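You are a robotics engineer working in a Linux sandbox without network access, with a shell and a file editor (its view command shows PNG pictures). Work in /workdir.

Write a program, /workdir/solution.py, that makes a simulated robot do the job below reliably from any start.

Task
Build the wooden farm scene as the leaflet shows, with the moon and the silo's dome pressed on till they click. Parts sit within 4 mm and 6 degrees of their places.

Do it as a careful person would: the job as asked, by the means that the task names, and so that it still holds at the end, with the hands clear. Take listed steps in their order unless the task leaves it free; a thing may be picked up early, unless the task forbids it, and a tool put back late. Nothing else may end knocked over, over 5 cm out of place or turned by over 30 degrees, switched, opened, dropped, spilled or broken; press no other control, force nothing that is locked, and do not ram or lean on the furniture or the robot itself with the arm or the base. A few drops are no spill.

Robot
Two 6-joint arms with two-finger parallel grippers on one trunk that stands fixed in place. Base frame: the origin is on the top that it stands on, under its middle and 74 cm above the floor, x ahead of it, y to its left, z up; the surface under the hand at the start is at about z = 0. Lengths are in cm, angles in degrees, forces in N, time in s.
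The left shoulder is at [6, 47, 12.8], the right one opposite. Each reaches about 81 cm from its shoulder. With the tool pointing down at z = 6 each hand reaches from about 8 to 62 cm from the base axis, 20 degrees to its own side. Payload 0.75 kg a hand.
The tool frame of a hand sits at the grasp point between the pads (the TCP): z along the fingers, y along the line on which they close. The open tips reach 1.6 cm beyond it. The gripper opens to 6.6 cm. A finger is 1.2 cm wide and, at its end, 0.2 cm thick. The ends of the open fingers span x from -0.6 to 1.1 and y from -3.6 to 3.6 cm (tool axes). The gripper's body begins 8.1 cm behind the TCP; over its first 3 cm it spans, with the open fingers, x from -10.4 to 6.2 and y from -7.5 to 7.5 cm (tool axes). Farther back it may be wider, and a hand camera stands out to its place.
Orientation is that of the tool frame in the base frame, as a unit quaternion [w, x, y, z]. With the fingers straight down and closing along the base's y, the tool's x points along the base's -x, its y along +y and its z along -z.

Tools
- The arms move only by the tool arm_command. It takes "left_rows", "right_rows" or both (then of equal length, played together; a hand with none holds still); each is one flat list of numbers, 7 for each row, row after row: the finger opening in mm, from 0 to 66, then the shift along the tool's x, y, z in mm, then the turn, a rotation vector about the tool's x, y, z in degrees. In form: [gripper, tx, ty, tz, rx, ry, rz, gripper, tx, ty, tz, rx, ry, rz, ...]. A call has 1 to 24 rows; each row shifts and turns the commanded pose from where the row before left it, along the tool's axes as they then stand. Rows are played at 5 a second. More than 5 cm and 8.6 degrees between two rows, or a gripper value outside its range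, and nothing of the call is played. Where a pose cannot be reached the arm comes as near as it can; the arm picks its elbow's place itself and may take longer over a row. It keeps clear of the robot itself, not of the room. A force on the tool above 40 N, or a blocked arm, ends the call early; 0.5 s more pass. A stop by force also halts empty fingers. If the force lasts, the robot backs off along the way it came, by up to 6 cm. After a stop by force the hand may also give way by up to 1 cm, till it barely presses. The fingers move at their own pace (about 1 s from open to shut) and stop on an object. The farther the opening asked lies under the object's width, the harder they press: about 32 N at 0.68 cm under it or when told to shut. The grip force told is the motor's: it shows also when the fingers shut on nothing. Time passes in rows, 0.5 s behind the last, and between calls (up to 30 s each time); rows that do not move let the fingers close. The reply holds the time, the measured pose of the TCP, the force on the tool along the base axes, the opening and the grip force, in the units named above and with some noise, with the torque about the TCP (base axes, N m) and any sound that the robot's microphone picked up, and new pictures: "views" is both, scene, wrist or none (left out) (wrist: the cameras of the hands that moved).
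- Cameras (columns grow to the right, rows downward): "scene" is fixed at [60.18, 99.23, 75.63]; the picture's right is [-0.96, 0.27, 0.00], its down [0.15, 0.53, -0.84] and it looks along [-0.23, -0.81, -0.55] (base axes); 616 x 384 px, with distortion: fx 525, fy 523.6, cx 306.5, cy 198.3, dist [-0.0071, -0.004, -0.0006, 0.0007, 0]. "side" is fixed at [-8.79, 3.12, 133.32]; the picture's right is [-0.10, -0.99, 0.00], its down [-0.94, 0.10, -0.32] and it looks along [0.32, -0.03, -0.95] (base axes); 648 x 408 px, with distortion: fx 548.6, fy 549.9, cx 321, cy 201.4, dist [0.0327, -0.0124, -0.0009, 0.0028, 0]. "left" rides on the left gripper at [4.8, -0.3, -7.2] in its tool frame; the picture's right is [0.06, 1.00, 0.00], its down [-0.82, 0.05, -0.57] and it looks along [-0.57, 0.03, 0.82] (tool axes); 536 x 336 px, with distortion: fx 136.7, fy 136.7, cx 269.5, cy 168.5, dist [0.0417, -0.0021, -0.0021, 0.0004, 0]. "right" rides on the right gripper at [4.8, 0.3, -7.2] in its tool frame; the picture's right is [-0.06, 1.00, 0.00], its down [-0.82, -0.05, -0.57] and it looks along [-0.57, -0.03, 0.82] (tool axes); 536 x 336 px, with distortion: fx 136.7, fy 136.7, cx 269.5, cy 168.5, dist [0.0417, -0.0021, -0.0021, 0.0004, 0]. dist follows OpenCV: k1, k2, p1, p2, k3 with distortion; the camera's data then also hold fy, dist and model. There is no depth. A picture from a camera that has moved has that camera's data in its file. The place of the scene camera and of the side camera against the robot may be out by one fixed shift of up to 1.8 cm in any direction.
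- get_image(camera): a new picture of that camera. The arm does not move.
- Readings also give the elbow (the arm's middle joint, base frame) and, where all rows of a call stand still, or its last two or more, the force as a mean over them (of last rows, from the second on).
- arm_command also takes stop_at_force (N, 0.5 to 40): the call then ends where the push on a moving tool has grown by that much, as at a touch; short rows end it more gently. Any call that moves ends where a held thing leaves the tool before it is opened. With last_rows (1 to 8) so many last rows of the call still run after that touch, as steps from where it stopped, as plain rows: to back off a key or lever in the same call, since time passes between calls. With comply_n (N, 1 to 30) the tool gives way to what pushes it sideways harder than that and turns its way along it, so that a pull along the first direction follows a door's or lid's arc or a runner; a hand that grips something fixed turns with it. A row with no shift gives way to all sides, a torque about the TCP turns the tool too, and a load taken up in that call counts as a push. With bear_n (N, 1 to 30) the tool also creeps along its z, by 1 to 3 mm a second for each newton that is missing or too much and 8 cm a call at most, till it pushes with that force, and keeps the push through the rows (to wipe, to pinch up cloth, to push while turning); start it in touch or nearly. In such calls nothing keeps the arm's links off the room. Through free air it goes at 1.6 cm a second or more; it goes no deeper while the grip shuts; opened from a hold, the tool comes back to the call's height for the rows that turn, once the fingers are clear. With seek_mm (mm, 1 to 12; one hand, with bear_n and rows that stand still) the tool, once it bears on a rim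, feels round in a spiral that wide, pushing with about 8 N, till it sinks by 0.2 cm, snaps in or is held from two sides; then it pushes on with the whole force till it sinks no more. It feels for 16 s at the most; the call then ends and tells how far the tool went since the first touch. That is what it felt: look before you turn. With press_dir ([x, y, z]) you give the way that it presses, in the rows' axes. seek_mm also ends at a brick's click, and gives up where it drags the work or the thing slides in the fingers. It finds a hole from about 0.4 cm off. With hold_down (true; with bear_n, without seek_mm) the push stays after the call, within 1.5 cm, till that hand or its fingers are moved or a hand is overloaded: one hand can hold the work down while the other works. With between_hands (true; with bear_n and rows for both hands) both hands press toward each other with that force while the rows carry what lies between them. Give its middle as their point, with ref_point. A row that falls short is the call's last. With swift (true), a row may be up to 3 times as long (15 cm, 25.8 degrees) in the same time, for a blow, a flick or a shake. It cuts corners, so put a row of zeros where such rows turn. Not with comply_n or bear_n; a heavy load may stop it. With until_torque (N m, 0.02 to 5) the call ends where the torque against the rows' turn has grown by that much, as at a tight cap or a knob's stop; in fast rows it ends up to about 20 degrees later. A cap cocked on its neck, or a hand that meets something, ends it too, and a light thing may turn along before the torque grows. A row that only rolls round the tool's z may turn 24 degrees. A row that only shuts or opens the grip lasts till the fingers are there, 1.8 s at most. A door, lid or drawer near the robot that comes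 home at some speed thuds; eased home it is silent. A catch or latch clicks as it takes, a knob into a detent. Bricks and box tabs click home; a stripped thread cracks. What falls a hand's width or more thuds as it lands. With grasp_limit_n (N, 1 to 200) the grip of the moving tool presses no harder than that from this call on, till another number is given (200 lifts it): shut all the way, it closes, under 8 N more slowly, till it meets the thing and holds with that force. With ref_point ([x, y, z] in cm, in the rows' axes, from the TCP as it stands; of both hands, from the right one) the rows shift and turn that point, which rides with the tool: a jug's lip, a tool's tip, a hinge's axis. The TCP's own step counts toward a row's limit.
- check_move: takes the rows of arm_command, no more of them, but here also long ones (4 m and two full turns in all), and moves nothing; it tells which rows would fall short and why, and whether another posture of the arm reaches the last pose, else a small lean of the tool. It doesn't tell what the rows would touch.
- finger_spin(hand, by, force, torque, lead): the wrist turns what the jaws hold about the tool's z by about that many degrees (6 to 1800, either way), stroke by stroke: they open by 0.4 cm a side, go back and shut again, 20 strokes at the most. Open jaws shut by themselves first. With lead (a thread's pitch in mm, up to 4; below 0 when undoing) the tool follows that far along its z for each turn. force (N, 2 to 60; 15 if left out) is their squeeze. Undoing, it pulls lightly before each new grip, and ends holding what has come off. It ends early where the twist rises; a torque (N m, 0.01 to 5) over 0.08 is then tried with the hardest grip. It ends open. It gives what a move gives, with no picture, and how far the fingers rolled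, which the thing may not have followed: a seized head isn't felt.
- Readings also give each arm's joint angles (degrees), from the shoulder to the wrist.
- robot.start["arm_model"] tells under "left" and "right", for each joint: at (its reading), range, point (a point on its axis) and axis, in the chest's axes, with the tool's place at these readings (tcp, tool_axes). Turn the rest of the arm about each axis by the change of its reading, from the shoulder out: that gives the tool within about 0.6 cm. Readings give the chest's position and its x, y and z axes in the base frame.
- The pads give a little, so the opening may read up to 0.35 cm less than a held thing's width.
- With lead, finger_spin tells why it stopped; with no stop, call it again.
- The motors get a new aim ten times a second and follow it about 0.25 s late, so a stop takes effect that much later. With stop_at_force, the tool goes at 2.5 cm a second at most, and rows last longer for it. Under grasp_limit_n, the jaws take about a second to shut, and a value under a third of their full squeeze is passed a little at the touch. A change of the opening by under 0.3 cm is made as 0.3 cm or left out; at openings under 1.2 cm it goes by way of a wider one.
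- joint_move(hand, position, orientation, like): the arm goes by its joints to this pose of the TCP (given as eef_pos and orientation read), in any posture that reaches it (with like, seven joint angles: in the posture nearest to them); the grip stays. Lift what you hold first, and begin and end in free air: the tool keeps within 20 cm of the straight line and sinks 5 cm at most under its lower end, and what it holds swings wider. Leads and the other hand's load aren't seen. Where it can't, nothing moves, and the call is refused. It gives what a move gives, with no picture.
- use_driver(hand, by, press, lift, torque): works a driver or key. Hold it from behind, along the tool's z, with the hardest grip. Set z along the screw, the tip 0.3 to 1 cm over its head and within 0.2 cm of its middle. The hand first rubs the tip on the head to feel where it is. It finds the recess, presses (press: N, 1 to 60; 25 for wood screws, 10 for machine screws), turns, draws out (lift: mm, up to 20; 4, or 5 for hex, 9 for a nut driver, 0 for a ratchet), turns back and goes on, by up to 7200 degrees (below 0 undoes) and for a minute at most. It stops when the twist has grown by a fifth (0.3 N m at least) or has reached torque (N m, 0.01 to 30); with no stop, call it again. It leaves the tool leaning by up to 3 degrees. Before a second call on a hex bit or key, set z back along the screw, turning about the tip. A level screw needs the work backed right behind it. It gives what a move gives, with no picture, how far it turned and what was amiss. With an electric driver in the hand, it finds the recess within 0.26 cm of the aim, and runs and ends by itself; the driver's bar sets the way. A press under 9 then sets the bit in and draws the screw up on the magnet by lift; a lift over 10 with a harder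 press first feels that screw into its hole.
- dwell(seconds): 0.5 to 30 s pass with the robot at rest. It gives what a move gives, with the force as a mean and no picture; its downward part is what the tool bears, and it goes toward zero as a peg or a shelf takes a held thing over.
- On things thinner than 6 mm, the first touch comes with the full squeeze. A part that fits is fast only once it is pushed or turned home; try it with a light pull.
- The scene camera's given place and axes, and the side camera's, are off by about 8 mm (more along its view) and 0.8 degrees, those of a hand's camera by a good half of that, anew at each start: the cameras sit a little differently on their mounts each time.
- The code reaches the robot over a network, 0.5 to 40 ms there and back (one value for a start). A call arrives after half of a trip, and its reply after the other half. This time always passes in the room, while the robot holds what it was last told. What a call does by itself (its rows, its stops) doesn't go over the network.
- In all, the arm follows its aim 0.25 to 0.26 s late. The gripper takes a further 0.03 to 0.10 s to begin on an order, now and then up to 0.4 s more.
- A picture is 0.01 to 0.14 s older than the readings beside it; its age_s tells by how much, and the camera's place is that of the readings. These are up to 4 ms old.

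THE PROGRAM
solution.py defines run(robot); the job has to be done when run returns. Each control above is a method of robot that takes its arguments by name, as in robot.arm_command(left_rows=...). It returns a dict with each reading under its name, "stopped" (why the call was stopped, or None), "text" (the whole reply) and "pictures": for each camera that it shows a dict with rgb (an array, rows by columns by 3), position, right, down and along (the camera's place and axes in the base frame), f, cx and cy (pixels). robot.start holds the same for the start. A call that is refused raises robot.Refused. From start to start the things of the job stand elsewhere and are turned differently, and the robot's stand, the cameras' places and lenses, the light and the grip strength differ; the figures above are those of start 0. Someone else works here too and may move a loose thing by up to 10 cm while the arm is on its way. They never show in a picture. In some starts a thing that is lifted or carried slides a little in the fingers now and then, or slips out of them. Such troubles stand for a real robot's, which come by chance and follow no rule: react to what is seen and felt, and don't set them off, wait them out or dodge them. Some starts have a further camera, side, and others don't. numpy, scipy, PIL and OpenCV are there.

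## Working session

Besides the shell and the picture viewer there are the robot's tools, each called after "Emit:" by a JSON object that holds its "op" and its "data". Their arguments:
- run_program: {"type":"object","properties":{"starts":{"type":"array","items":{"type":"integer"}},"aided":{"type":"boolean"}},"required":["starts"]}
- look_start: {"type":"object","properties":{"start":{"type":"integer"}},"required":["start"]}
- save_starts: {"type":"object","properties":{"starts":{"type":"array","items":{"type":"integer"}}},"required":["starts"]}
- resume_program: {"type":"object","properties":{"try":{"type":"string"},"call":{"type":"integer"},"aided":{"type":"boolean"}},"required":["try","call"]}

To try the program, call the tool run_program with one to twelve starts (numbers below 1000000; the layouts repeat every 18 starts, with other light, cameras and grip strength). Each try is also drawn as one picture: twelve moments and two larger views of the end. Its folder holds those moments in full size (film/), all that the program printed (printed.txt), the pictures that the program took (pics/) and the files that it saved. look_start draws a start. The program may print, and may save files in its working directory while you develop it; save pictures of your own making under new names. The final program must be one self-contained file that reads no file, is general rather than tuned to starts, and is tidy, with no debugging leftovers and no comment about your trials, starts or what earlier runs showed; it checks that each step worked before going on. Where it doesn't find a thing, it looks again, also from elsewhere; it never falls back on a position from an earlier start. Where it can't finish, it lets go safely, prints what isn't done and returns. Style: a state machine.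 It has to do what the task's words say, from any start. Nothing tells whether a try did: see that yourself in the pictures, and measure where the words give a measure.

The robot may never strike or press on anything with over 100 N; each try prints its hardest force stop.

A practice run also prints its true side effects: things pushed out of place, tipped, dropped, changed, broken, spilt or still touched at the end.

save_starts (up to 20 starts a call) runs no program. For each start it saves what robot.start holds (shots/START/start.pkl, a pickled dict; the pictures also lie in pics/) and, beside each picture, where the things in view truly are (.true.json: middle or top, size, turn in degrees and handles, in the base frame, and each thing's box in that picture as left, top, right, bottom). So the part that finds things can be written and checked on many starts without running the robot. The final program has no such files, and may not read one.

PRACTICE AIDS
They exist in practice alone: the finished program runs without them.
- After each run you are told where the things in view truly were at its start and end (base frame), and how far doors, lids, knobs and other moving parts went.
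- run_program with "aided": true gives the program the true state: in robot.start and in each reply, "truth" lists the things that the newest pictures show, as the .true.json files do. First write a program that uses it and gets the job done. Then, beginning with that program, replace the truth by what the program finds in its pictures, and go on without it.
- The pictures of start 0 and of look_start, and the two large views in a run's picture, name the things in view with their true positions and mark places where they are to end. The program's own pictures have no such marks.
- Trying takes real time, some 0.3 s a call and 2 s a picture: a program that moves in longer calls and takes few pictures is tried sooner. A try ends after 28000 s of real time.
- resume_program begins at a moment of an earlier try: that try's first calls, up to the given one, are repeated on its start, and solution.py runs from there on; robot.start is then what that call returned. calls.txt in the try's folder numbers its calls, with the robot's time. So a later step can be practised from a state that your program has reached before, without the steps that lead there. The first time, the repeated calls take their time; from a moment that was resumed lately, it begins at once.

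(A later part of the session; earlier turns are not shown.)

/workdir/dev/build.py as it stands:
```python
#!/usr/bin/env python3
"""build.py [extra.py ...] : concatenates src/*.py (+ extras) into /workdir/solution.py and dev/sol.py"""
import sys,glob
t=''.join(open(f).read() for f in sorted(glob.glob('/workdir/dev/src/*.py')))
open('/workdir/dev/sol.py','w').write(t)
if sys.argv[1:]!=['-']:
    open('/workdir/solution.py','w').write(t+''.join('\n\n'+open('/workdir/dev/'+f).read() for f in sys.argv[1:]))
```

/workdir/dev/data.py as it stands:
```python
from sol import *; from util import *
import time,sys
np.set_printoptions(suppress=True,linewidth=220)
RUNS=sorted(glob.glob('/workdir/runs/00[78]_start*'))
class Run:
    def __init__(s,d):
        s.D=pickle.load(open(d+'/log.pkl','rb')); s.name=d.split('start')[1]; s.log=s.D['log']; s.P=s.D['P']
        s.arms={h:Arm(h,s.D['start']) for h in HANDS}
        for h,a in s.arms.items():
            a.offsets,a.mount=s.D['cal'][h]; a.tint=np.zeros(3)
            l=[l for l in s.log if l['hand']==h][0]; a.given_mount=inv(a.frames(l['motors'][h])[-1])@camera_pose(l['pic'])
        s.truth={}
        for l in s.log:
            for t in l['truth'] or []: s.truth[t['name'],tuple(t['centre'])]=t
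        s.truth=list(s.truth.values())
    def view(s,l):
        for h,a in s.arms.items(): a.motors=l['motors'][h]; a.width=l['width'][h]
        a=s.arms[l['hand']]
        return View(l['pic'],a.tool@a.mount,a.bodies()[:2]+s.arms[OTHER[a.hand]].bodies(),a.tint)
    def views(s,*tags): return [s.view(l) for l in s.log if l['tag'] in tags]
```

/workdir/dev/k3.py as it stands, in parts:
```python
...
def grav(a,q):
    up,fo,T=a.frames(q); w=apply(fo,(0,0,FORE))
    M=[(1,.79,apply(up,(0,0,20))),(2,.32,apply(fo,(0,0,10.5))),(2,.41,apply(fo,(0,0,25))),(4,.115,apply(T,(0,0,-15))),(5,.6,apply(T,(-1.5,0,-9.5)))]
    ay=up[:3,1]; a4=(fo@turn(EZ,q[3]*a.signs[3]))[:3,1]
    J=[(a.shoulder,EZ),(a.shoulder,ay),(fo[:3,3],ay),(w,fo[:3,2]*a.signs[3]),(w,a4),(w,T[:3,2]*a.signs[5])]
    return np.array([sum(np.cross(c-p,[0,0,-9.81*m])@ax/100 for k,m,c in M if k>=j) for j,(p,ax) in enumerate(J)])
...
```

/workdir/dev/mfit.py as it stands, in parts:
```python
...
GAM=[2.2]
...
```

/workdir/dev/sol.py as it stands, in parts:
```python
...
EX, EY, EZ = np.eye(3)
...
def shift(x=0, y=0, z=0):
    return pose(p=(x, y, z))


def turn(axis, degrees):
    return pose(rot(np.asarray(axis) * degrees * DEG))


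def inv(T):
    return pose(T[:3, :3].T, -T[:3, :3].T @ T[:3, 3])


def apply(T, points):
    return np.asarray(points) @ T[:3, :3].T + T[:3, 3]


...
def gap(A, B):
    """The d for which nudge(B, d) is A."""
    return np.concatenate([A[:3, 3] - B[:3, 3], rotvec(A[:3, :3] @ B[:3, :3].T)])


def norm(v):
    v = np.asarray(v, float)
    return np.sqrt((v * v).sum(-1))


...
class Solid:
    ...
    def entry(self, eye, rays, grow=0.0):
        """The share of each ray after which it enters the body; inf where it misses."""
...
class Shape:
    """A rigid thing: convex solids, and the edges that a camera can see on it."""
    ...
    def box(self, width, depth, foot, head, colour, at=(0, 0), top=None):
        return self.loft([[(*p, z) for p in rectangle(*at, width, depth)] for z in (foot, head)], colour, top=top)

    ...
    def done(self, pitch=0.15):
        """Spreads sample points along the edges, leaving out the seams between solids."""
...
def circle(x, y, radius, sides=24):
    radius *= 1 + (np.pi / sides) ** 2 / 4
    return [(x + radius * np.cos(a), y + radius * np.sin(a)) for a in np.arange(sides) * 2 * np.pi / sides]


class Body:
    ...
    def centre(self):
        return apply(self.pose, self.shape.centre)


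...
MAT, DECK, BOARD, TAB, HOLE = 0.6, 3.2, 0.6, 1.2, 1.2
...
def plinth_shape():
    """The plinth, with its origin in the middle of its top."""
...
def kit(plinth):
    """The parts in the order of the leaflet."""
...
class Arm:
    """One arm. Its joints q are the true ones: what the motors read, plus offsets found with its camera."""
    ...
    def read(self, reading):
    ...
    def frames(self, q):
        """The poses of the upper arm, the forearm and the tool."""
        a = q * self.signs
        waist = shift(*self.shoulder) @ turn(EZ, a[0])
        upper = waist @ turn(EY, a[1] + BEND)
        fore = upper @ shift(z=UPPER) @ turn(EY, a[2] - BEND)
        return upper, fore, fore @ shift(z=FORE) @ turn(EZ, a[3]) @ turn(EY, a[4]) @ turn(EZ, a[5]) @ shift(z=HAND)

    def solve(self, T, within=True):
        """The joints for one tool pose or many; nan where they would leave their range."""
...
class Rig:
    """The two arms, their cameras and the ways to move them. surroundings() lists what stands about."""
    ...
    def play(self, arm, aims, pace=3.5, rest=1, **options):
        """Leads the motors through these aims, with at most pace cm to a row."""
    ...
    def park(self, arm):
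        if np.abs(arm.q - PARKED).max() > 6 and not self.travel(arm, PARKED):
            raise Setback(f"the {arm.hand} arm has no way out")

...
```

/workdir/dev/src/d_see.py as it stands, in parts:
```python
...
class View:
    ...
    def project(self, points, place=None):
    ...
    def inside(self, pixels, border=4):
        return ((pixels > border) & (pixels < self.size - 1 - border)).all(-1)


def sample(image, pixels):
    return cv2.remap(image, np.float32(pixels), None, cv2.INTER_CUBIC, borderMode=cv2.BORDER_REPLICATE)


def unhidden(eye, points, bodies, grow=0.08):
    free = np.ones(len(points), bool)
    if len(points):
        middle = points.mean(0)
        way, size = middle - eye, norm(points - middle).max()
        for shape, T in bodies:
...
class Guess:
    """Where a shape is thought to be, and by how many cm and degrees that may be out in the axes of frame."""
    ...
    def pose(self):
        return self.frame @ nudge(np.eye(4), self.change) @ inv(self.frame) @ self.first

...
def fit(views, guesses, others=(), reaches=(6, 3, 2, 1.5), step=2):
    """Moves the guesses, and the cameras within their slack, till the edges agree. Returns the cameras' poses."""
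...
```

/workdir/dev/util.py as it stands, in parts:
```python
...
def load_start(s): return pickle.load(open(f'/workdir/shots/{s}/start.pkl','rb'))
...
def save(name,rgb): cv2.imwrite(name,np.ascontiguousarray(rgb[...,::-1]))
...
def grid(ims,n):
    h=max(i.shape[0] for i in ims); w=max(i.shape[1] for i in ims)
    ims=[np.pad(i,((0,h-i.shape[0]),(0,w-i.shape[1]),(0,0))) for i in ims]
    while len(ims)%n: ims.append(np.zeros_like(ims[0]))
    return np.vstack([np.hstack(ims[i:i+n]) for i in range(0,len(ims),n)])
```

```bash
cd /workdir/dev && cat > k4.py <<'E'
from data import *
exec(open('k3.py').read().split('SETS')[0].split('\n',2)[2])
for d in RUNS[:6]:
    r=Run(d)
    for h,a in r.arms.items():
        M=[m for m in r.D['mov'] if m[0]==h and m[4]<24 and m[4]>3]
        E=np.array([m[3]-m[2] for m in M]); G=np.array([grav(a,m[3]+a.offsets) for m in M]); B=np.array([np.sign(m[3]-m[1]) for m in M]); o=[]
        for j in range(6):
            A=np.c_[np.ones(len(E)),B[:,j],G[:,j]]; c=np.linalg.solve(A.T@A+np.diag([0,0,.02]),A.T@E[:,j]); o.append(f'{c[0]:5.2f} {c[1]:5.2f} {c[2]:5.2f} ({(E[:,j]-A@c).std():.2f})')
        print(r.name,h[0],' | '.join(o))
r=Run(RUNS[0])
for m in r.D['mov']:
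    if m[0]=='right': print((m[3]-m[1]).round(0),(m[3]-m[2]).round(2),m[4],m[5])
E
python3 k4.py
```

```text
18 l  0.11  0.03  0.00 (0.37) | -0.89 -0.66  0.17 (0.13) | -4.89 -0.27  1.38 (0.32) | -0.07 -0.29 -0.67 (0.41) |  0.15 -0.17 -0.48 (0.18) |  0.14 -0.17  1.18 (0.38)
18 r  0.18 -0.03  0.00 (0.18) | -0.77 -0.62  0.22 (0.17) | -1.22 -0.31  0.32 (0.28) | -0.10 -0.16 -0.50 (0.36) |  0.10 -0.14  0.30 (0.25) |  0.28 -0.16 -0.05 (0.26)
19 l -0.16  0.07  0.00 (0.39) | -0.94 -0.69  0.19 (0.20) | -2.20 -0.25  0.64 (0.54) |  0.28 -0.15 -0.34 (0.37) |  0.41 -0.36 -1.49 (0.25) | -0.08 -0.06  1.72 (0.39)
19 r -0.13  0.11  0.00 (0.29) | -1.15 -0.64  0.27 (0.31) | -2.03 -0.06  0.55 (0.54) |  0.31 -0.04 -0.10 (0.36) |  0.06 -0.05  0.67 (0.41) | -0.16 -0.01  0.38 (0.34)
21 l -0.35  0.20  0.00 (0.44) | -1.17 -0.65  0.22 (0.23) | -1.52 -0.19  0.48 (0.32) |  0.32  0.03  0.54 (0.53) |  0.26 -0.26 -1.50 (0.23) | -0.36  0.04  1.57 (0.54)
21 r -0.06  0.00  0.00 (0.23) | -0.82 -0.60  0.22 (0.25) | -1.55 -0.21  0.39 (0.45) |  0.14 -0.16 -0.20 (0.35) |  0.07 -0.08  0.40 (0.28) | -0.15 -0.12  0.25 (0.25)
23 l -0.19  0.21  0.00 (0.34) | -0.81 -0.58  0.15 (0.12) | -1.55 -0.27  0.48 (0.18) |  0.20 -0.18 -0.71 (0.45) |  0.16 -0.11 -0.82 (0.18) | -0.06 -0.17  2.14 (0.43)
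23 r -0.06  0.06  0.00 (0.24) | -0.82 -0.67  0.19 (0.25) | -1.35 -0.31  0.35 (0.31) | -0.04 -0.10  0.17 (0.37) |  0.13 -0.14  0.23 (0.32) | -0.11 -0.07 -0.38 (0.26)
25 l -0.09  0.20  0.00 (0.50) | -0.93 -0.64  0.15 (0.15) | -0.74 -0.40  0.33 (0.23) |  0.11 -0.27 -0.68 (0.45) | -0.02 -0.07 -0.19 (0.24) | -0.12 -0.09  0.56 (0.59)
25 r  0.11  0.06  0.00 (0.30) | -1.15 -0.74  0.27 (0.20) | -3.77 -0.40  1.05 (0.50) |  0.11 -0.13 -0.59 (0.47) |  0.22 -0.09 -0.51 (0.26) |  0.11 -0.08  0.35 (0.40)
26 l -0.02  0.08  0.00 (0.27) | -0.65 -0.61  0.14 (0.32) | -9.86 -0.40  2.75 (0.44) | -0.05  0.04  0.26 (0.37) |  0.30 -0.14 -2.18 (0.37) | -0.09 -0.27  0.13 (0.34)
26 r -0.16  0.09  0.00 (0.51) | -1.15 -0.70  0.21 (0.31) | -6.18 -0.46  1.77 (0.67) |  0.18 -0.15 -0.27 (0.44) |  0.25 -0.21 -0.85 (0.39) | -0.12 -0.06 -1.62 (0.58)
[-25. -41.  31.   0.  -6. -39.] [-0.01  0.02 -0.11  0.2   0.21  0.39] 10 [4.4 1.4 6.1]
[ 47.  40. -32.  -1. -12.   1.] [ 0.04 -0.31  0.41 -0.34  0.3   0.2 ] 16 [-2.6 -6.8 -2.9]
[-34.  11.  -4.  38.  14.  84.] [ 0.01 -0.23  0.29 -0.14 -0.2   0.07] 20 [-8.6 -5.1 -4.1]
[  42.  -17.   16.  -57.  -22. -118.] [ 0.16  0.93 -0.5  -0.13  0.53  0.31] 24 [ 3.8 10.7  4.2]
[ 18.  -6.   9. -18.  -2. -53.] [ 0.5   0.9  -0.18 -0.91  0.61  1.16] 13 [0.2 9.2 4.4]
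[-29. -16.   6.  39.  -4. 101.] [ 0.53  0.52 -0.47 -0.81  0.32  0.2 ] 22 [3.5 6.9 5.4]
[  10.   59.  -56.  -14.   30. -106.] [-0.1   0.36 -0.5  -0.08  0.39  0.11] 19 [ -6.1 -15.5  -4.7]
[-22.  -2.   6.  32.  -3.  55.] [-0.01  1.62 -0.84 -0.46  0.46  0.21] 14 [14.  13.3  2.7]
[ 32.   2.  -5. -49.   6.  56.] [ 0.34  0.15 -0.18 -0.26  0.25 -0.19] 11 [ -2.7 -13.4  -3.5]
[-21. -22.  36.  32. -34.  90.] [ 0.2   1.18 -0.7  -0.5   0.62  0.35] 20 [6.3 9.6 0.2]
[ -43.  -49.   25.   -6.   25. -110.] [ 0.37  0.01 -0.13  0.3  -0.22  0.77] 17 [5.3 2.3 3.8]
[ 36.  57. -43.  -9. -15.  22.] [ 0.15 -0.2   0.55 -0.02  0.29  0.12] 17 [ -6.8 -10.2  -1.7]
[ 5. -7.  5. -1. 21. -5.] [-0.08  1.33 -0.71  0.19  0.04  0.25] 7 [ 7.4 10.3  2.1]
[-20. -39.  40.  22.  -2. -13.] [ 0.29  0.15 -0.33 -0.14  0.01  0.13] 10 [5.3 4.  4. ]
[ -6.  12. -10. -18.  -4.   7.] [ 0.24 -0.4   0.51  0.51  0.32  0.14] 7 [-6.1 -2.7 -4.6]
[ -1.  14. -10.  -9. -17.   3.] [ 0.18 -0.17  0.3   0.3   0.69  0.02] 7 [-5.7 -3.8 -1.3]
[ 7.  2. -1. 12. -6. -7.] [ 0.13 -0.3   0.41 -0.1   0.32  0.22] 6 [-6.2 -3.1 -1.3]
[-28.  -4.  17.  34.  33.  40.] [ 0.39  0.56 -0.24 -0.   -0.49  0.01] 16 [ 9.6  2.2 -1.4]
[ 30. -26.  18. -24. -37. -38.] [ 0.24  0.01 -0.2  -0.1   0.07  0.8 ] 16 [6.3 3.6 2.9]
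[  2.  33. -30. -28.  15.  47.] [ 0.09 -0.45  0.38  0.43 -0.03  0.26] 9 [-6.6 -5.7 -2.6]
[-29.  -3.   4.  41.  -9. -95.] [ 0.09  0.55 -0.38  0.29 -0.19  0.16] 13 [8.  2.4 0.1]
```

```bash
cd /workdir/dev && cat > d2.py <<'E'
import pickle
from scipy.spatial.transform import Rotation as Rot
def run(robot):
    world=[(Shape().box(120,200,-5,10,'table').done(50),np.eye(4))]
    rig=Rig(robot,lambda:world); L,R=rig.arms.values(); LOG=[]
    for a in (L,R):
        r=robot.joint_move(hand=a.hand,position=robot.start[a.hand+'_eef_pos'],orientation=robot.start[a.hand+'_orientation']); a.read(r)
    rig.park(L)
    for T in (shift(32,-5,16)@turn(EX,20)@turn(EY,180),shift(28,-28,16)@turn(EY,180)):
        q=R.solve(T); rig.play(R,[q],rest=3); st=np.array([.04,.12,.08,.08,.08,.08])
        seq=list(range(0,16))+list(range(14,-16,-1))+list(range(-14,8))+[7,7,7]
        for k in seq:
            rig.play(R,[q+k*st],rest=0); LOG.append((k*st,R.motors-q,R.force))
    pickle.dump(LOG,open('log.pkl','wb'))
E
python3 build.py d2.py
```

```text
(no output)
```

Emit:
{"op": "run_program", "data": {"starts": [18], "aided": true}}

```text
start 18: the program ran to its end; ended at 112 s after 147 calls; force stops 0; side effects: none; picture: runs/009_start18/film.png
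truly, at the start (base frame, cm): farm plinth middle [30.0, -2.0, 2.5], turned -90.0 degrees; night sky panel middle [46.6, 25.0, 8.4], turned -90.0 degrees; wide hill middle [39.5, 25.0, 5.3], turned -90.0 degrees; dark green hill middle [33.0, 31.5, 3.7], turned -90.0 degrees; ploughed hill middle [33.0, 18.5, 3.4], turned -90.0 degrees; picket fence middle [26.5, 31.0, 2.6], turned -90.0 degrees; picket fence middle [26.5, 20.0, 2.6], turned -90.0 degrees; wooden cow middle [20.0, 25.4, 3.0], turned -90.0 degrees; tall fir middle [46.6, -12.7, 5.0], turned 48.0 degrees; short fir middle [42.6, -41.9, 4.0], turned 111.0 degrees; short fir middle [33.8, -35.8, 4.0], turned 10.0 degrees; autumn tree middle [52.7, -31.8, 1.1], turned 115.0 degrees; wooden barn middle [44.3, -1.8, 2.8], turned -126.0 degrees; barn roof middle [28.0, -22.0, 2.1], turned -90.0 degrees; wooden house middle [41.1, -24.8, 3.0], turned -169.0 degrees; house roof middle [22.0, -30.6, 2.1], turned -144.0 degrees
truly, at the end (base frame, cm): farm plinth middle [30.0, -2.0, 2.5], turned -90.0 degrees; night sky panel middle [46.6, 25.0, 8.4], turned -90.0 degrees; wide hill middle [39.5, 25.0, 5.3], turned -90.0 degrees; dark green hill middle [33.0, 31.5, 3.7], turned -90.0 degrees; ploughed hill middle [33.0, 18.5, 3.4], turned -90.0 degrees; picket fence middle [26.5, 31.0, 2.6], turned -90.0 degrees; picket fence middle [26.5, 20.0, 2.6], turned -90.0 degrees; wooden cow middle [20.0, 25.4, 3.0], turned -90.0 degrees; tall fir middle [46.6, -12.7, 5.0], turned 48.0 degrees; short fir middle [42.6, -41.9, 4.0], turned 111.0 degrees; short fir middle [33.8, -35.8, 4.0], turned 10.0 degrees; autumn tree middle [52.7, -31.8, 1.1], turned 115.0 degrees; wooden barn middle [44.3, -1.8, 2.8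], turned -126.0 degrees; barn roof middle [28.0, -22.0, 2.1], turned -90.0 degrees; wooden house middle [41.1, -24.8, 3.0], turned -169.0 degrees; house roof middle [22.0, -30.6, 2.1], turned -144.0 degrees
```

```bash
cd /workdir/dev && cat >> util.py <<'E'
def plot(xys,W=230,H=200,eq=False):
    im=np.full((H,W,3),255,'u1'); A=np.vstack([np.c_[x,y] for x,y in xys]); lo,hi=A.min(0),A.max(0)+1e-9
    if eq: m=np.abs(A).max(); lo,hi=np.array([-m,-m]),np.array([m,m])
    f=lambda P:((P-lo)/(hi-lo)*[W-10,10-H]+[5,H-5]).round().astype('i4')
    o=f(np.zeros(2)); cv2.line(im,(0,int(o[1])),(W,int(o[1])),(200,200,200)); cv2.line(im,(int(o[0]),0),(int(o[0]),H),(200,200,200))
    for (x,y),c in zip(xys,[(200,0,0),(0,140,0),(0,0,220),(0,0,0),(200,0,200),(0,170,170)]*9):
        P=f(np.c_[x,y]); cv2.polylines(im,[P],False,c)
        for p in P: cv2.circle(im,tuple(map(int,p)),1,c,-1)
    cv2.putText(im,f'x{lo[0]:.2f}..{hi[0]:.2f} y{lo[1]:.2f}..{hi[1]:.2f}',(2,10),0,.33,(0,0,0)); return im
E
python3 -c "
from util import *
L=pickle.load(open('../runs/009_start18/log.pkl','rb')); n=len(L)//2; ims=[]
for l in (L[:n],L[n:]):
    A=np.array([x[0] for x in l]);Q=np.array([x[1] for x in l])
    ims+=[plot([(A[:,j],Q[:,j])],eq=True) for j in range(5)]
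save('/tmp/a.png',grid(ims,5))"
```

```text
(no output)
```

View /tmp/a.png

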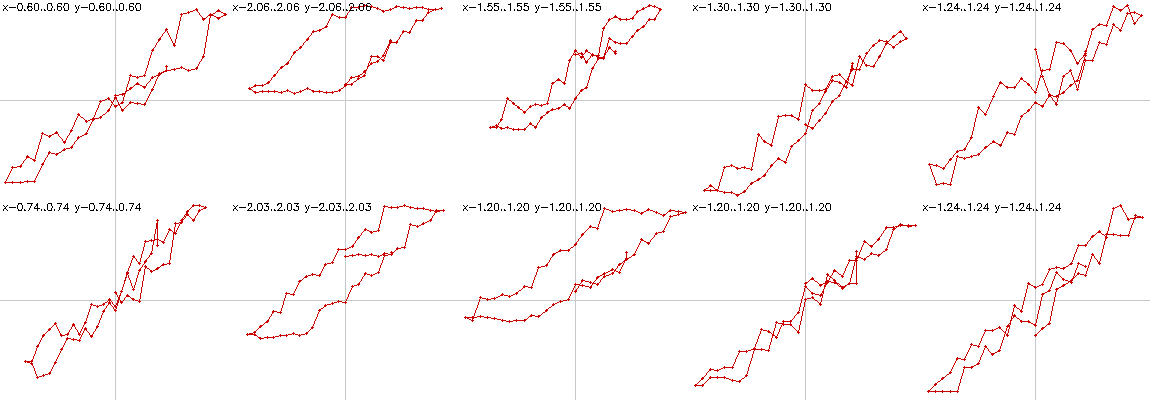

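```bash
cd /workdir/dev && sed -n 20,21p ../runs/009_start18/calls.txt | cut -c1-300; python3 -c "
from data import *
L=pickle.load(open('../runs/009_start18/log.pkl','rb')); n=len(L)//2; R=Arm('right',load_start(0))
q=R.solve(shift(28,-28,16)@turn(EY,180))
for a,b in zip(L[-17:],L[-16:]):
    print((gap(R.frames(q+b[0])[-1],R.frames(q+a[0])[-1])*[10,10,10,57,57,57]).round(2),(gap(R.frames(q+b[1])[-1],R.frames(q+a[1])[-1])*[10,10,10,57,57,57]).round(2),(b[1]-a[1]).round(2))
"
```

```text
20 18.7 s arm_command
21 19.4 s arm_command
[-0.74 -0.01 -1.04 -0.12  0.26 -0.06] [-0.3   0.3  -0.6  -0.11  0.11 -0.  ] [ 0.09  0.13 -0.01 -0.02  0.05  0.1 ]
[-0.75 -0.02 -1.04 -0.12  0.26 -0.06] [-1.5  -0.1  -2.3  -0.23  0.8  -0.23] [-0.06  0.37  0.07  0.36  0.32  0.08]
[-0.75 -0.02 -1.03 -0.12  0.26 -0.06] [-0.8  -0.3  -0.9  -0.23  0.23  0.11] [ 0.08  0.1   0.07 -0.03  0.15 -0.03]
[-0.75 -0.02 -1.03 -0.12  0.26 -0.06] [-0.3  0.5 -0.4  0.   0.   0. ] [ 0.11  0.04  0.04 -0.   -0.08  0.11]
[-0.76 -0.03 -1.02 -0.12  0.26 -0.06] [-0.1  -0.   -0.4  -0.11 -0.   -0.57] [ 0.07  0.05  0.02 -0.09 -0.    0.67]
[-0.76 -0.03 -1.02 -0.12  0.26 -0.06] [-1.3   0.3  -0.8   0.23  0.34  0.11] [-0.06 -0.04  0.19  0.41 -0.05 -0.28]
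[-0.76 -0.03 -1.01 -0.12  0.26 -0.06] [-1.4  -0.1  -1.7  -0.46  0.57 -0.11] [ 0.15  0.35 -0.01  0.03  0.4   0.25]
[-0.76 -0.04 -1.01 -0.12  0.26 -0.06] [-0.3   0.3  -0.1  -0.11  0.    0.  ] [ 0.14  0.05 -0.03 -0.09  0.06  0.16]
[-0.77 -0.04 -1.   -0.13  0.26 -0.06] [-1.4  -0.4  -1.8  -0.11  0.68 -0.  ] [-0.13  0.23  0.13  0.37  0.23 -0.22]
[-0.77 -0.04 -1.   -0.13  0.26 -0.06] [-0.3   0.4   0.   -0.   -0.11 -0.11] [ 0.15 -0.05  0.05 -0.07 -0.09  0.28]
[-0.77 -0.04 -0.99 -0.13  0.26 -0.06] [-0.1  -0.   -0.6  -0.11  0.    0.  ] [ 0.07  0.07  0.05 -0.09 -0.04  0.09]
[-0.77 -0.05 -0.99 -0.13  0.26 -0.06] [-0.7  -0.   -1.6  -0.34  0.46  0.  ] [ 0.06  0.36 -0.04  0.05  0.25  0.05]
[-0.78 -0.05 -0.98 -0.13  0.26 -0.06] [-1.4   0.5  -1.   -0.11  0.11  0.  ] [ 0.26  0.02  0.18 -0.   -0.04  0.26]
[0. 0. 0. 0. 0. 0.] [-0.5   0.1  -0.5   0.23  0.34 -0.12] [-0.19  0.04  0.06  0.41  0.   -0.18]
[0. 0. 0. 0. 0. 0.] [0. 0. 0. 0. 0. 0.] [0. 0. 0. 0. 0. 0.]
[0. 0. 0. 0. 0. 0.] [0. 0. 0. 0. 0. 0.] [0. 0. 0. 0. 0. 0.]
```

```bash
cd /workdir/dev; python3 -c "
from data import *
r=Run(RUNS[5]); print([l['tag'] for l in r.log][16:])
save('/tmp/a.png',grid([l['pic']['rgb'][::-1,::-1][130:,90:-90] for l in r.log[16:28]],4))"
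```

```text
['rack', 'rack', 'rack', 'survey', 'survey', 'survey', 'survey', 'survey', 'survey', 'survey', 'near', 'near', 'near', 'near']
```

View /tmp/a.png

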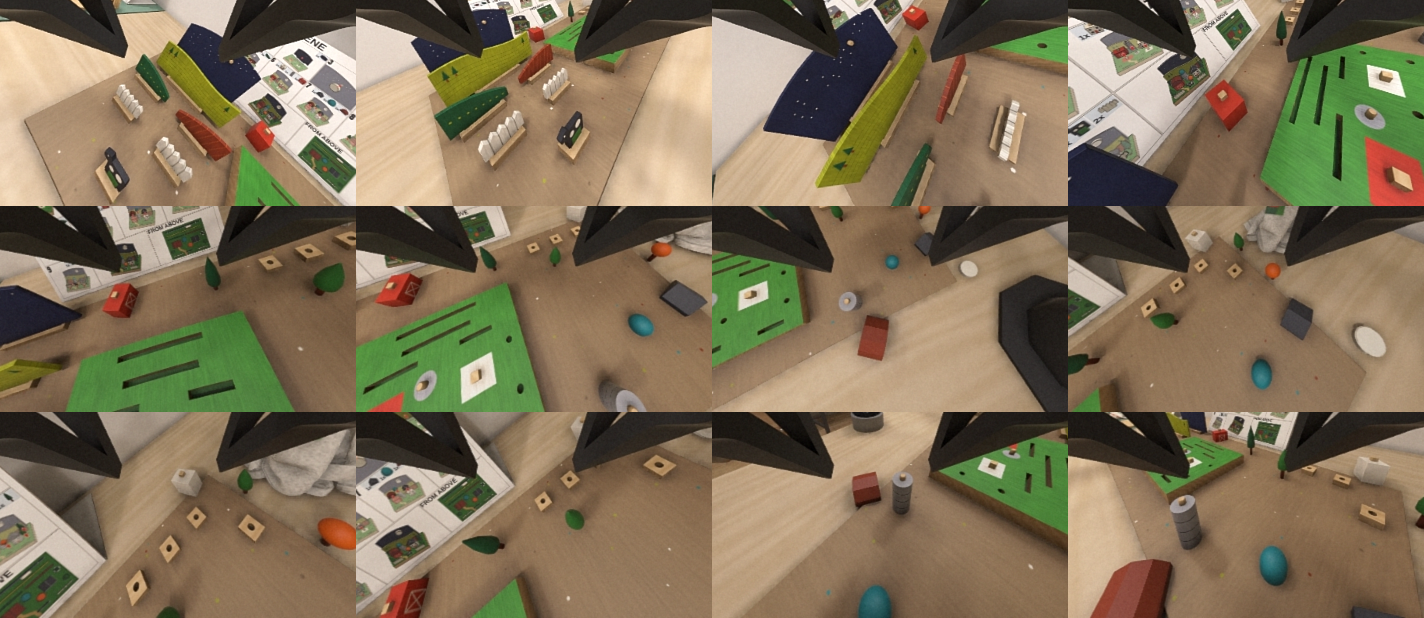

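```bash
cd /workdir/dev && python3 - <<'E'
s=open('src/d_see.py').read()
s=s.replace('''        return ((pixels > border) & (pixels < self.size - 1 - border)).all(-1)
''','''        return ((pixels > border) & (pixels < self.size - 1 - border)).all(-1)

    def cover(self, bodies, grow=0.0):
        """The pixels in which these bodies lie."""
        rays = self.rays(np.dstack(np.meshgrid(*(np.arange(0.5, n, 2) for n in self.size))))
        hit = np.zeros(len(rays), bool)
        for shape, T in bodies:
            eye, local = apply(inv(T), self.pose[:3, 3]), rays @ T[:3, :3]
            for solid in shape.solids:
                hit |= np.isfinite(solid.entry(eye, local, grow))
        return cv2.resize(np.float32(hit).reshape(self.size[::-1] // 2), tuple(self.size)) > 0.5
''')
open('src/d_see.py','w').write(s)
E
python3 build.py -; cat >> data.py <<'E'
NAMES={'night sky panel':'sky','dark green hill':'green hill','picket fence':'left fence','wooden cow':'cow','short fir':'left fir','wooden barn':'barn','wooden house':'house'}
PL=Body(plinth_shape()); KIT=kit(PL)
def true_bodies(r):
    o=[]
    for t in r.truth:
        n=NAMES.get(t['name'],t['name'])
        if n not in KIT or (t['tilt']>3 and n!='sky'): continue
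        T=shift(*t['centre'][:2],t['foot_top_z'][0])@turn(EZ,t['yaw']); sh=KIT[n].shape
        o.append((n,sh,T@shift(*-sh.centre[:2])))
    return o
def overlay(v,gs,k=4,pad=8,rgb=None):
    im=up((255*np.sqrt(v.light)).clip(0,255).astype('u1'),k).copy(); U=[]
    for g in gs:
        for e in g.edges:
            if e.view is v:
                U.append(e.at)
                for a,w,l in zip(e.at+e.across*(e.miss-e.left)[:,None],e.weight,e.left): cv2.circle(im,tuple(np.round((a+.5)*k-.5).astype(int)),1,(0,255,255) if w>.3 and abs(l)<.8 else (255,0,255),-1)
    U=np.vstack(U) if U else []
    if len(U): lo=np.maximum(U.min(0)-pad,0).astype(int)*k; hi=(U.max(0)+pad).astype(int)*k; im=im[lo[1]:hi[1],lo[0]:hi[0]]
    else: im=im[:10,:10]
    return im[::-1,::-1]
def thumbs(ims,n,S=150):
    return grid([cv2.resize(i,None,fx=S/max(i.shape),fy=S/max(i.shape),interpolation=cv2.INTER_AREA) for i in ims],n)
E
cat > c1.py <<'E'
from data import *
C={}; rng=np.random.default_rng(0)
MAIN={'sky':'navy','wide hill':'lime','green hill':'pine','ploughed hill':'soil','left fence':'fencewhite','cow':'black','left fir':'fir','tall fir':'fir','autumn tree':'orange','barn':'red','house':'white','barn roof':'maroon','house roof':'slate'}
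for d in RUNS:
    r=Run(d); B=true_bodies(r); W=[T for n,_,T in B if n=='wide hill'][0]@shift(z=-.6); PL.pose=r.P
    for l in r.log:
        v=r.view(l); key=(r.name,l['hand']); eye=v.pose[:3,3]; allb=[(s,T) for _,s,T in B]+[(PL.shape,r.P)]+v.screens
        def spot(c,pts):
            pts=np.array(pts,float); px=v.project(pts); ok=v.inside(px)&unhidden(eye,pts+[0,0,.3],allb,.2)&(norm(pts-eye)<40)
            if ok.any(): C.setdefault(c,{}).setdefault(key,[]).append(sample(v.tone,px[ok][None])[0])
        u=rng.uniform(-1,1,(20,3))*[1,1,0]
        if l['tag']=='cal':
            spot('grass',apply(r.P,u*[2.5,.8,0]+(5.5,-5,0))); spot('pwhite',apply(r.P,u*[.2,1,0]+(6.6,-1.4,0))); spot('pred',apply(r.P,u*[.2,1,0]+(-7.9,-.8,0)))
            spot('pgrey',apply(r.P,u*.1+(-1.2,-.35,0))); spot('sand',apply(r.P,u*[.2,.8,0]+(-2.8,-8,0))); spot('hole',apply(r.P,u*[4,0,0]+(0,5.3,0)))
            if apply(inv(r.P),eye)[1]<-16: spot('side',apply(r.P,u*[8,0,0]+(0,-9.5,-1.2)))
            spot('matcal',apply(W,u*[30,15,0]+(27,-6,.6)))
            continue
        spot('mat',apply(W,u*[12,8,0]+(54,-12,.6))); spot('table',apply(W,u*[12,3,0]+(44,-28,0)))
        for n,s,T in B:
            c=apply(T,s.centre)
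            if norm(c-eye)>36 or not v.inside(v.project(c),20): continue
            g=Guess(s,T,[.4,.4,.3,1,1,1]); fit([v],[g],[b for b in allb if b[1] is not T],(3,3,2))
            m=np.zeros(v.size[::-1],'u1'); so=s.solids[1:] if len(s.solids)>1 and n not in('barn','house') else s.solids[:1]
            for k in so: cv2.fillConvexPoly(m,cv2.convexHull(v.project(apply(g.pose,k.corners)).round().astype('i4')),1)
            px=np.argwhere(cv2.erode(m,np.ones((5,5))))[:,::-1].astype(float)
            if len(px)<10: continue
            px=px[rng.choice(len(px),40)]; ry=v.rays(px); t=np.min([k.entry(apply(inv(g.pose),eye),ry@g.pose[:3,:3]) for k in so],0); ok=np.isfinite(t); px,pts=px[ok],eye+ry[ok]*t[ok,None]
            px=px[unhidden(eye,pts,[b for b in allb if b[1] is not T],.4)]
            if len(px): C.setdefault(MAIN[n],{}).setdefault(key,[]).append(sample(v.tone,px[None])[0])
pickle.dump(C,open('col.pkl','wb'))
E
python3 c1.py; cat > c2.py <<'E'
from data import *
C=pickle.load(open('col.pkl','rb')); C={c:{k:np.vstack(v) for k,v in d.items()} for c,d in C.items()}
med={c:{k:np.median(v,0) for k,v in d.items()} for c,d in C.items()}
def tint(ref,k): return np.mean([med[c][k]-np.mean(list(med[c].values()),0) for c in ref],0) if ref else 0
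for c,d in C.items():
    o=[]
    for ref in ([],['grass'],['pgrey'],['grass','pgrey']):
        A=np.vstack([v-tint(ref,k) for k,v in d.items()]); lo,m,hi=np.percentile(A,[7,50,93],axis=0); o.append(((hi-lo)/3).round(2))
    print(f'{c:10s}',len(A),m.round(2),*o,np.corrcoef(A.T)[0,1:].round(1))
E
python3 c2.py
```

```text
grass      2707 [ 4.62 -0.5  -0.75] [0.13 0.06 0.09] [0.1  0.03 0.06] [0.12 0.05 0.08] [0.1  0.03 0.06] [0.3 0.4]
pwhite     2398 [ 5.38  0.04 -0.11] [0.13 0.04 0.03] [0.13 0.05 0.06] [0.14 0.03 0.02] [0.13 0.04 0.04] [-0.2  0.6]
pred       2579 [ 4.66  0.97 -0.23] [0.13 0.11 0.07] [0.12 0.12 0.09] [0.11 0.1  0.06] [0.11 0.11 0.07] [-0.6  0.4]
pgrey      2742 [ 5.15  0.01 -0.05] [0.11 0.04 0.05] [0.11 0.04 0.07] [0.1  0.03 0.03] [0.1  0.03 0.05] [-0.   0.1]
sand       2794 [ 5.15  0.19 -0.43] [0.11 0.05 0.05] [0.1  0.06 0.05] [0.1  0.04 0.03] [0.09 0.05 0.03] [-0.1  0.5]
hole       2682 [ 4.05 -0.23 -0.71] [0.23 0.18 0.17] [0.25 0.18 0.16] [0.22 0.18 0.16] [0.23 0.18 0.16] [0.2 0.3]
matcal     560 [ 4.78  0.21 -0.28] [0.16 0.04 0.05] [0.18 0.05 0.07] [0.18 0.02 0.03] [0.18 0.03 0.05] [0.2 0.4]
lime       1010 [ 4.38  0.07 -1.34] [0.16 0.03 0.17] [0.14 0.02 0.16] [0.17 0.02 0.16] [0.14 0.01 0.16] [0.3 0.4]
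pine       917 [ 4.03 -0.42 -0.45] [0.26 0.2  0.08] [0.26 0.17 0.08] [0.28 0.18 0.08] [0.27 0.17 0.08] [0.7 0.8]
soil       1117 [ 4.12  0.8  -0.42] [0.26 0.16 0.1 ] [0.28 0.16 0.09] [0.28 0.16 0.09] [0.27 0.16 0.09] [-0.6  0.8]
fencewhite 1480 [ 5.1   0.13 -0.14] [0.15 0.04 0.04] [0.15 0.02 0.06] [0.16 0.03 0.04] [0.15 0.03 0.05] [-0.6  0.6]
black      560 [ 4.21  0.13 -0.28] [0.43 0.14 0.22] [0.42 0.13 0.22] [0.41 0.13 0.22] [0.41 0.13 0.22] [ 0.4 -0.1]
navy       342 [3.8  0.04 0.31] [0.13 0.04 0.05] [0.13 0.03 0.05] [0.15 0.03 0.04] [0.13 0.03 0.04] [ 0.2 -0.6]
fir        5435 [ 3.91 -0.49 -0.71] [0.17 0.1  0.13] [0.18 0.11 0.14] [0.17 0.1  0.12] [0.17 0.1  0.13] [ 0.  -0.2]
red        1860 [ 4.35  0.95 -0.32] [0.36 0.2  0.09] [0.36 0.21 0.09] [0.36 0.19 0.08] [0.36 0.2  0.08] [-0.4  0.7]
mat        700 [ 4.77  0.18 -0.3 ] [0.16 0.05 0.04] [0.16 0.04 0.06] [0.15 0.02 0.03] [0.15 0.02 0.04] [0.1 0.1]
maroon     1301 [ 4.29  0.63 -0.33] [0.29 0.09 0.09] [0.28 0.09 0.08] [0.28 0.08 0.08] [0.28 0.08 0.08] [-0.3  0.7]
white      1384 [ 5.02  0.08 -0.19] [0.3  0.06 0.07] [0.3  0.05 0.07] [0.3  0.04 0.06] [0.29 0.04 0.06] [-0.6  0.5]
table      457 [ 5.19  0.11 -0.24] [0.15 0.04 0.03] [0.16 0.04 0.06] [0.17 0.01 0.02] [0.16 0.03 0.04] [ 0.1 -0.4]
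slate      745 [ 4.18  0.02 -0.03] [0.14 0.03 0.03] [0.16 0.04 0.06] [0.15 0.02 0.02] [0.16 0.03 0.04] [-0.3  0.4]
side       160 [ 4.67  0.25 -0.29] [0.18 0.05 0.05] [0.19 0.02 0.05] [0.24 0.02 0.04] [0.2  0.02 0.04] [-0.6  0.3]
orange     1640 [ 4.41  0.75 -0.82] [0.22 0.13 0.2 ] [0.22 0.11 0.19] [0.21 0.1  0.19] [0.21 0.11 0.19] [-0.3  0.5]
```

```bash
cd /workdir/dev && cat > o2.py <<'E'
from data import *
ims=[]
for d in RUNS[:9]:
    r=Run(d); B=true_bodies(r); W=[T for n,_,T in B if n=='wide hill'][0]@shift(z=-.6)
    S=6; G=np.insert(np.dstack(np.meshgrid(np.arange(20,95,1/S),np.arange(22,-24,-1/S))),2,1.5,axis=2); P=apply(W,G); best=np.full(G.shape[:2],1e9); o=np.zeros(G.shape,'u1')
    for l in r.log:
        if l['tag']!='survey': continue
        v=r.view(l); px=v.project(P); ok=v.inside(px)&(sample(np.float32(v.cover(v.screens[:2],.2)),px)<.1); dd=np.where(ok,norm((P-v.pose[:3,3])[...,:2]),1e9); m=dd<best; best[m]=dd[m]; o[m]=sample(l['pic']['rgb'],px)[m]
    for x in range(20,95,5):
        for y in range(-20,22,5): cv2.circle(o,((x-20)*S,(22-y)*S),2 if x==70 or y==0 else 1,(0,0,255),-1)
    ims.append(o)
save('/tmp/a.png',grid(ims,3))
E
python3 o2.py
```

```text
(no output)
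```

View /tmp/a.png

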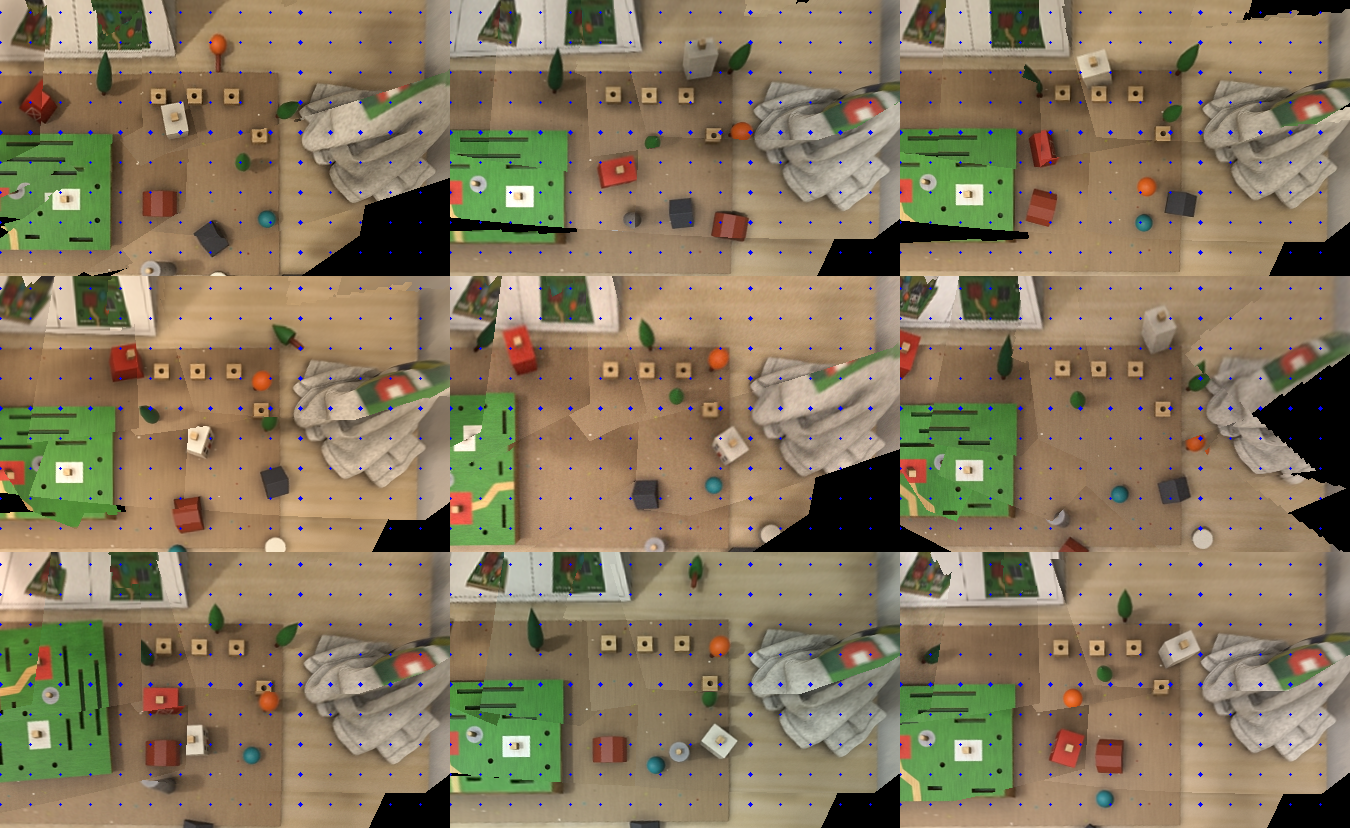

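```bash
cd /workdir/dev && cat > o3.py <<'E'
from data import *
import mfit; mfit.GAM[0]=2.0
Hs=[]
for d in [RUNS[i] for i in (1,2,3,6,8)]:
    r=Run(d); B=true_bodies(r); t=[t for t in r.truth if 'plinth' in t['name']][0]; X=r.P@inv(shift(*t['centre'][:2],DECK)@turn(EZ,t['yaw'])); W=X@[T for n,_,T in B if n=='wide hill'][0]@shift(z=-.6)
    vs=[v for v in r.views('survey','near') if norm(v.pose[:3,3]-apply(W,(78,0,4)))<42]; M=[np.float32(v.cover(v.screens[:2],.2)) for v in vs]; cost=[]
    zs=np.arange(0,14,.4)
    for z in zs:
        P=apply(W,np.insert(np.dstack(np.meshgrid(np.arange(68,92,.25),np.arange(12,-16,-.25))),2,z,axis=2)); A=[]
        for v,m in zip(vs,M):
            px=v.project(P); A.append(np.where((v.inside(px)&(sample(m,px)<.1))[...,None],sample(v.tone,px)*[1,2,2],np.nan))
        A=np.array(A); c=np.nan_to_num(np.nanmean(np.minimum(norm(A-np.nanmedian(A,0)),.25),0),nan=.2); c[np.isfinite(A[...,0]).sum(0)<3]=.12; cost.append(cv2.blur(c,(9,9)))
    Hs.append(zs[np.argmin(cost,0)][::8,::8])
    if d in (RUNS[1],RUNS[2],RUNS[8]):
        V=[]
        for l in r.log:
            if l['tag']!='cal': v=mfit.V(dict(l['pic'],cx=l['pic']['cx']-.5,cy=l['pic']['cy']-.5)); v.T=inv(W)@r.view(l).pose; V.append(v)
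        def build(p):
            s=Shape()
            for k in range(4): s.box(p['w'],p['w'],p['z'],p['z']+p['h'],'w',(p[f'x{k}'],p[f'y{k}']))
            m=Shape().box(p['r']-p['l'],p['b']-p['f'],p['z']-.6,p['z'],'m',((p['r']+p['l'])/2,(p['b']+p['f'])/2))
            return [(s.done(),np.eye(4),1),(m.done(.5),np.eye(4),1),(PL.shape,inv(W)@r.P,0)]+[(s,inv(W)@X@T,0) for _,s,T in B]
        p=dict(w=2.4,z=.6,h=1.2,x0=47,y0=6,x1=53,y1=6,x2=59,y2=6,x3=63.5,y3=-.5,l=-13,r=67,f=-23.5,b=10.2); mfit.fit(V,build,p,list(p),cams=False,verbose=True)
print(np.median(Hs,0).round().astype(int))
E
python3 -W ignore o3.py
```

```text
n 2941 med 0.287 inl 0.8
w=2.366(7) z=0.745(9) h=1.166(12) x0=46.997(9) y0=5.870(13) x1=52.981(9) y1=5.867(12) x2=58.975(7) y2=5.853(11) x3=63.451(9) y3=-0.638(10) l=-13.115(9) r=66.919(8) f=-23.567(4) b=10.439(11)
n 2681 med 0.269 inl 0.84
w=2.370(7) z=0.718(11) h=1.157(13) x0=47.075(11) y0=5.915(13) x1=53.051(10) y1=5.931(12) x2=59.054(8) y2=5.936(11) x3=63.552(9) y3=-0.587(9) l=-13.150(12) r=67.001(11) f=-23.616(5) b=10.449(12)
n 2882 med 0.24 inl 0.83
w=2.370(6) z=0.656(9) h=1.203(12) x0=46.982(8) y0=5.951(11) x1=52.981(8) y1=5.970(10) x2=58.991(8) y2=5.971(10) x3=63.458(9) y3=-0.552(8) l=-13.061(11) r=66.944(11) f=-23.639(6) b=10.492(10)
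[[7 6 3 2 0 4 2 2 2 2 2 2]
 [8 6 5 3 0 2 2 2 2 2 2 2]
 [8 8 5 1 0 2 2 2 2 2 2 2]
 [8 8 6 0 0 0 0 0 2 2 2 0]
 [9 1 2 0 0 0 0 2 2 2 0 2]
 [1 0 2 1 1 0 0 0 2 2 2 3]
 [2 0 2 1 1 1 3 1 4 3 2 2]
 [1 1 4 4 4 4 3 1 0 0 1 0]
 [0 1 1 1 1 1 1 1 2 0 0 0]
 [3 2 2 1 1 1 1 0 1 0 1 0]
 [4 3 2 0 1 1 1 1 2 1 0 0]
 [2 0 2 0 0 2 1 4 2 1 0 0]
 [2 2 1 0 1 1 1 0 2 1 0 1]
 [4 2 2 0 1 2 1 0 0 0 0 1]]
```

```bash
cd /workdir/dev && python3 -c "
from data import *
r=Run(RUNS[2]); B=true_bodies(r); W=[T for n,_,T in B if n=='wide hill'][0]@shift(z=-.6); ims=[]
for l in r.log[16:]:
    v=r.view(l); c=v.project(apply(W,(81,-2,3))).astype(int)
    if v.inside(c,25) and l['hand']=='right':
        im=l['pic']['rgb'].copy()
        for z in range(0,13,2): cv2.circle(im,tuple(map(int,v.project(apply(W,(84,2,z))))),1,(0,0,255),-1)
        ims.append(up(im[max(0,c[1]-55):c[1]+55,max(0,c[0]-70):c[0]+70][::-1,::-1],2))
save('/tmp/a.png',grid(ims[:8],4))"
```

```text
(no output)
```

View /tmp/a.png

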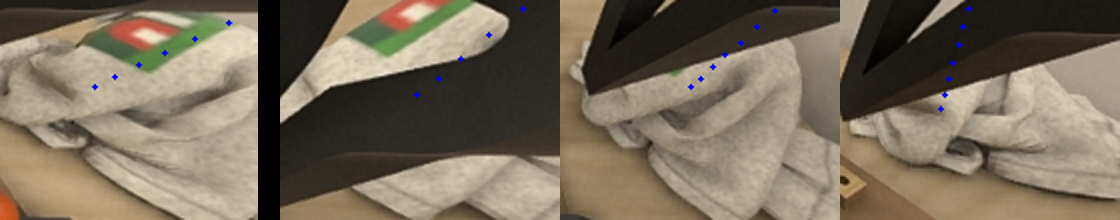

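```bash
cd /workdir/dev && python3 -W ignore -c "
from data import *
G=np.stack(np.meshgrid(np.arange(68,93,1.),np.arange(12,-16,-1.),np.arange(.5,15,1.)),-1); n=np.zeros(G.shape[:3]); bad=n.copy(); red=n.copy()
for d in RUNS:
  r=Run(d); B=true_bodies(r); W=[T for n_,_,T in B if n_=='wide hill'][0]@shift(z=-.6)
  C=pickle.load(open('col.pkl','rb')); tb=np.median(np.vstack(C['table'][r.name,'right']),0)
  for l in r.log:
    if l['hand']=='right':
        v=r.view(l); px=v.project(apply(W,G)).reshape(len(G),-1,2); ok=(v.inside(px)&(sample(np.float32(v.cover(v.screens[:2],.2)),px)<.1)).reshape(n.shape); t=sample(v.tone,px).reshape(G.shape); ok&=t[...,0]>4
        n+=ok; bad+=ok&(t[...,2]<tb[2]+.03)&(abs(t[...,1]-tb[1]-.03)<.08)&(t[...,0]>4.6); red+=ok&(t[...,1]>.45)
f=bad/n<.2; print((f*G[...,2]).max(2)[::2,::2].round().astype(int)); print(G.reshape(-1,3)[np.argsort(-(red/(n+5)).ravel())[:4]])
"
```

```text
[[14 14  0 14 14 14 14 14 14 14 14 14 14]
 [ 0  0  0 14 14 14 14 14 14 14 14 14 14]
 [ 0  0  0 14 14 14 14 14 14 14 14 14 14]
 [ 0  0  0 14 14 14 14 14 14 14 14 14 12]
 [ 0  0  4 14 14 14 14 14 14 14 14 12 12]
 [ 0 12  8 14 14 14 14 14 14 14 14 12 12]
 [14 12 12 12 14 14 14 14 14 14 14 14 14]
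 [14 14 14 14 14 14 14 14 14 14 14 14 14]
 [14 14 14 14 14 14 14 14 14 14 14 14 14]
 [14 14 14 14 14 14 14 14 14 14 14 14 12]
 [14 14 14 14 14 14 14 14 14 14 14 14 14]
 [14 14 14 14 14 14 14 14 14 12 12 10 10]
 [ 0 14 14 14 12 14 14 14 12 12 12 12 12]
 [ 0  0  0  0  0 14 14 12 10  8  8  6  6]]
[[77.   2.   9.5]
 [79.   3.   8.5]
 [76.   2.   9.5]
 [78.   2.   8.5]]
```

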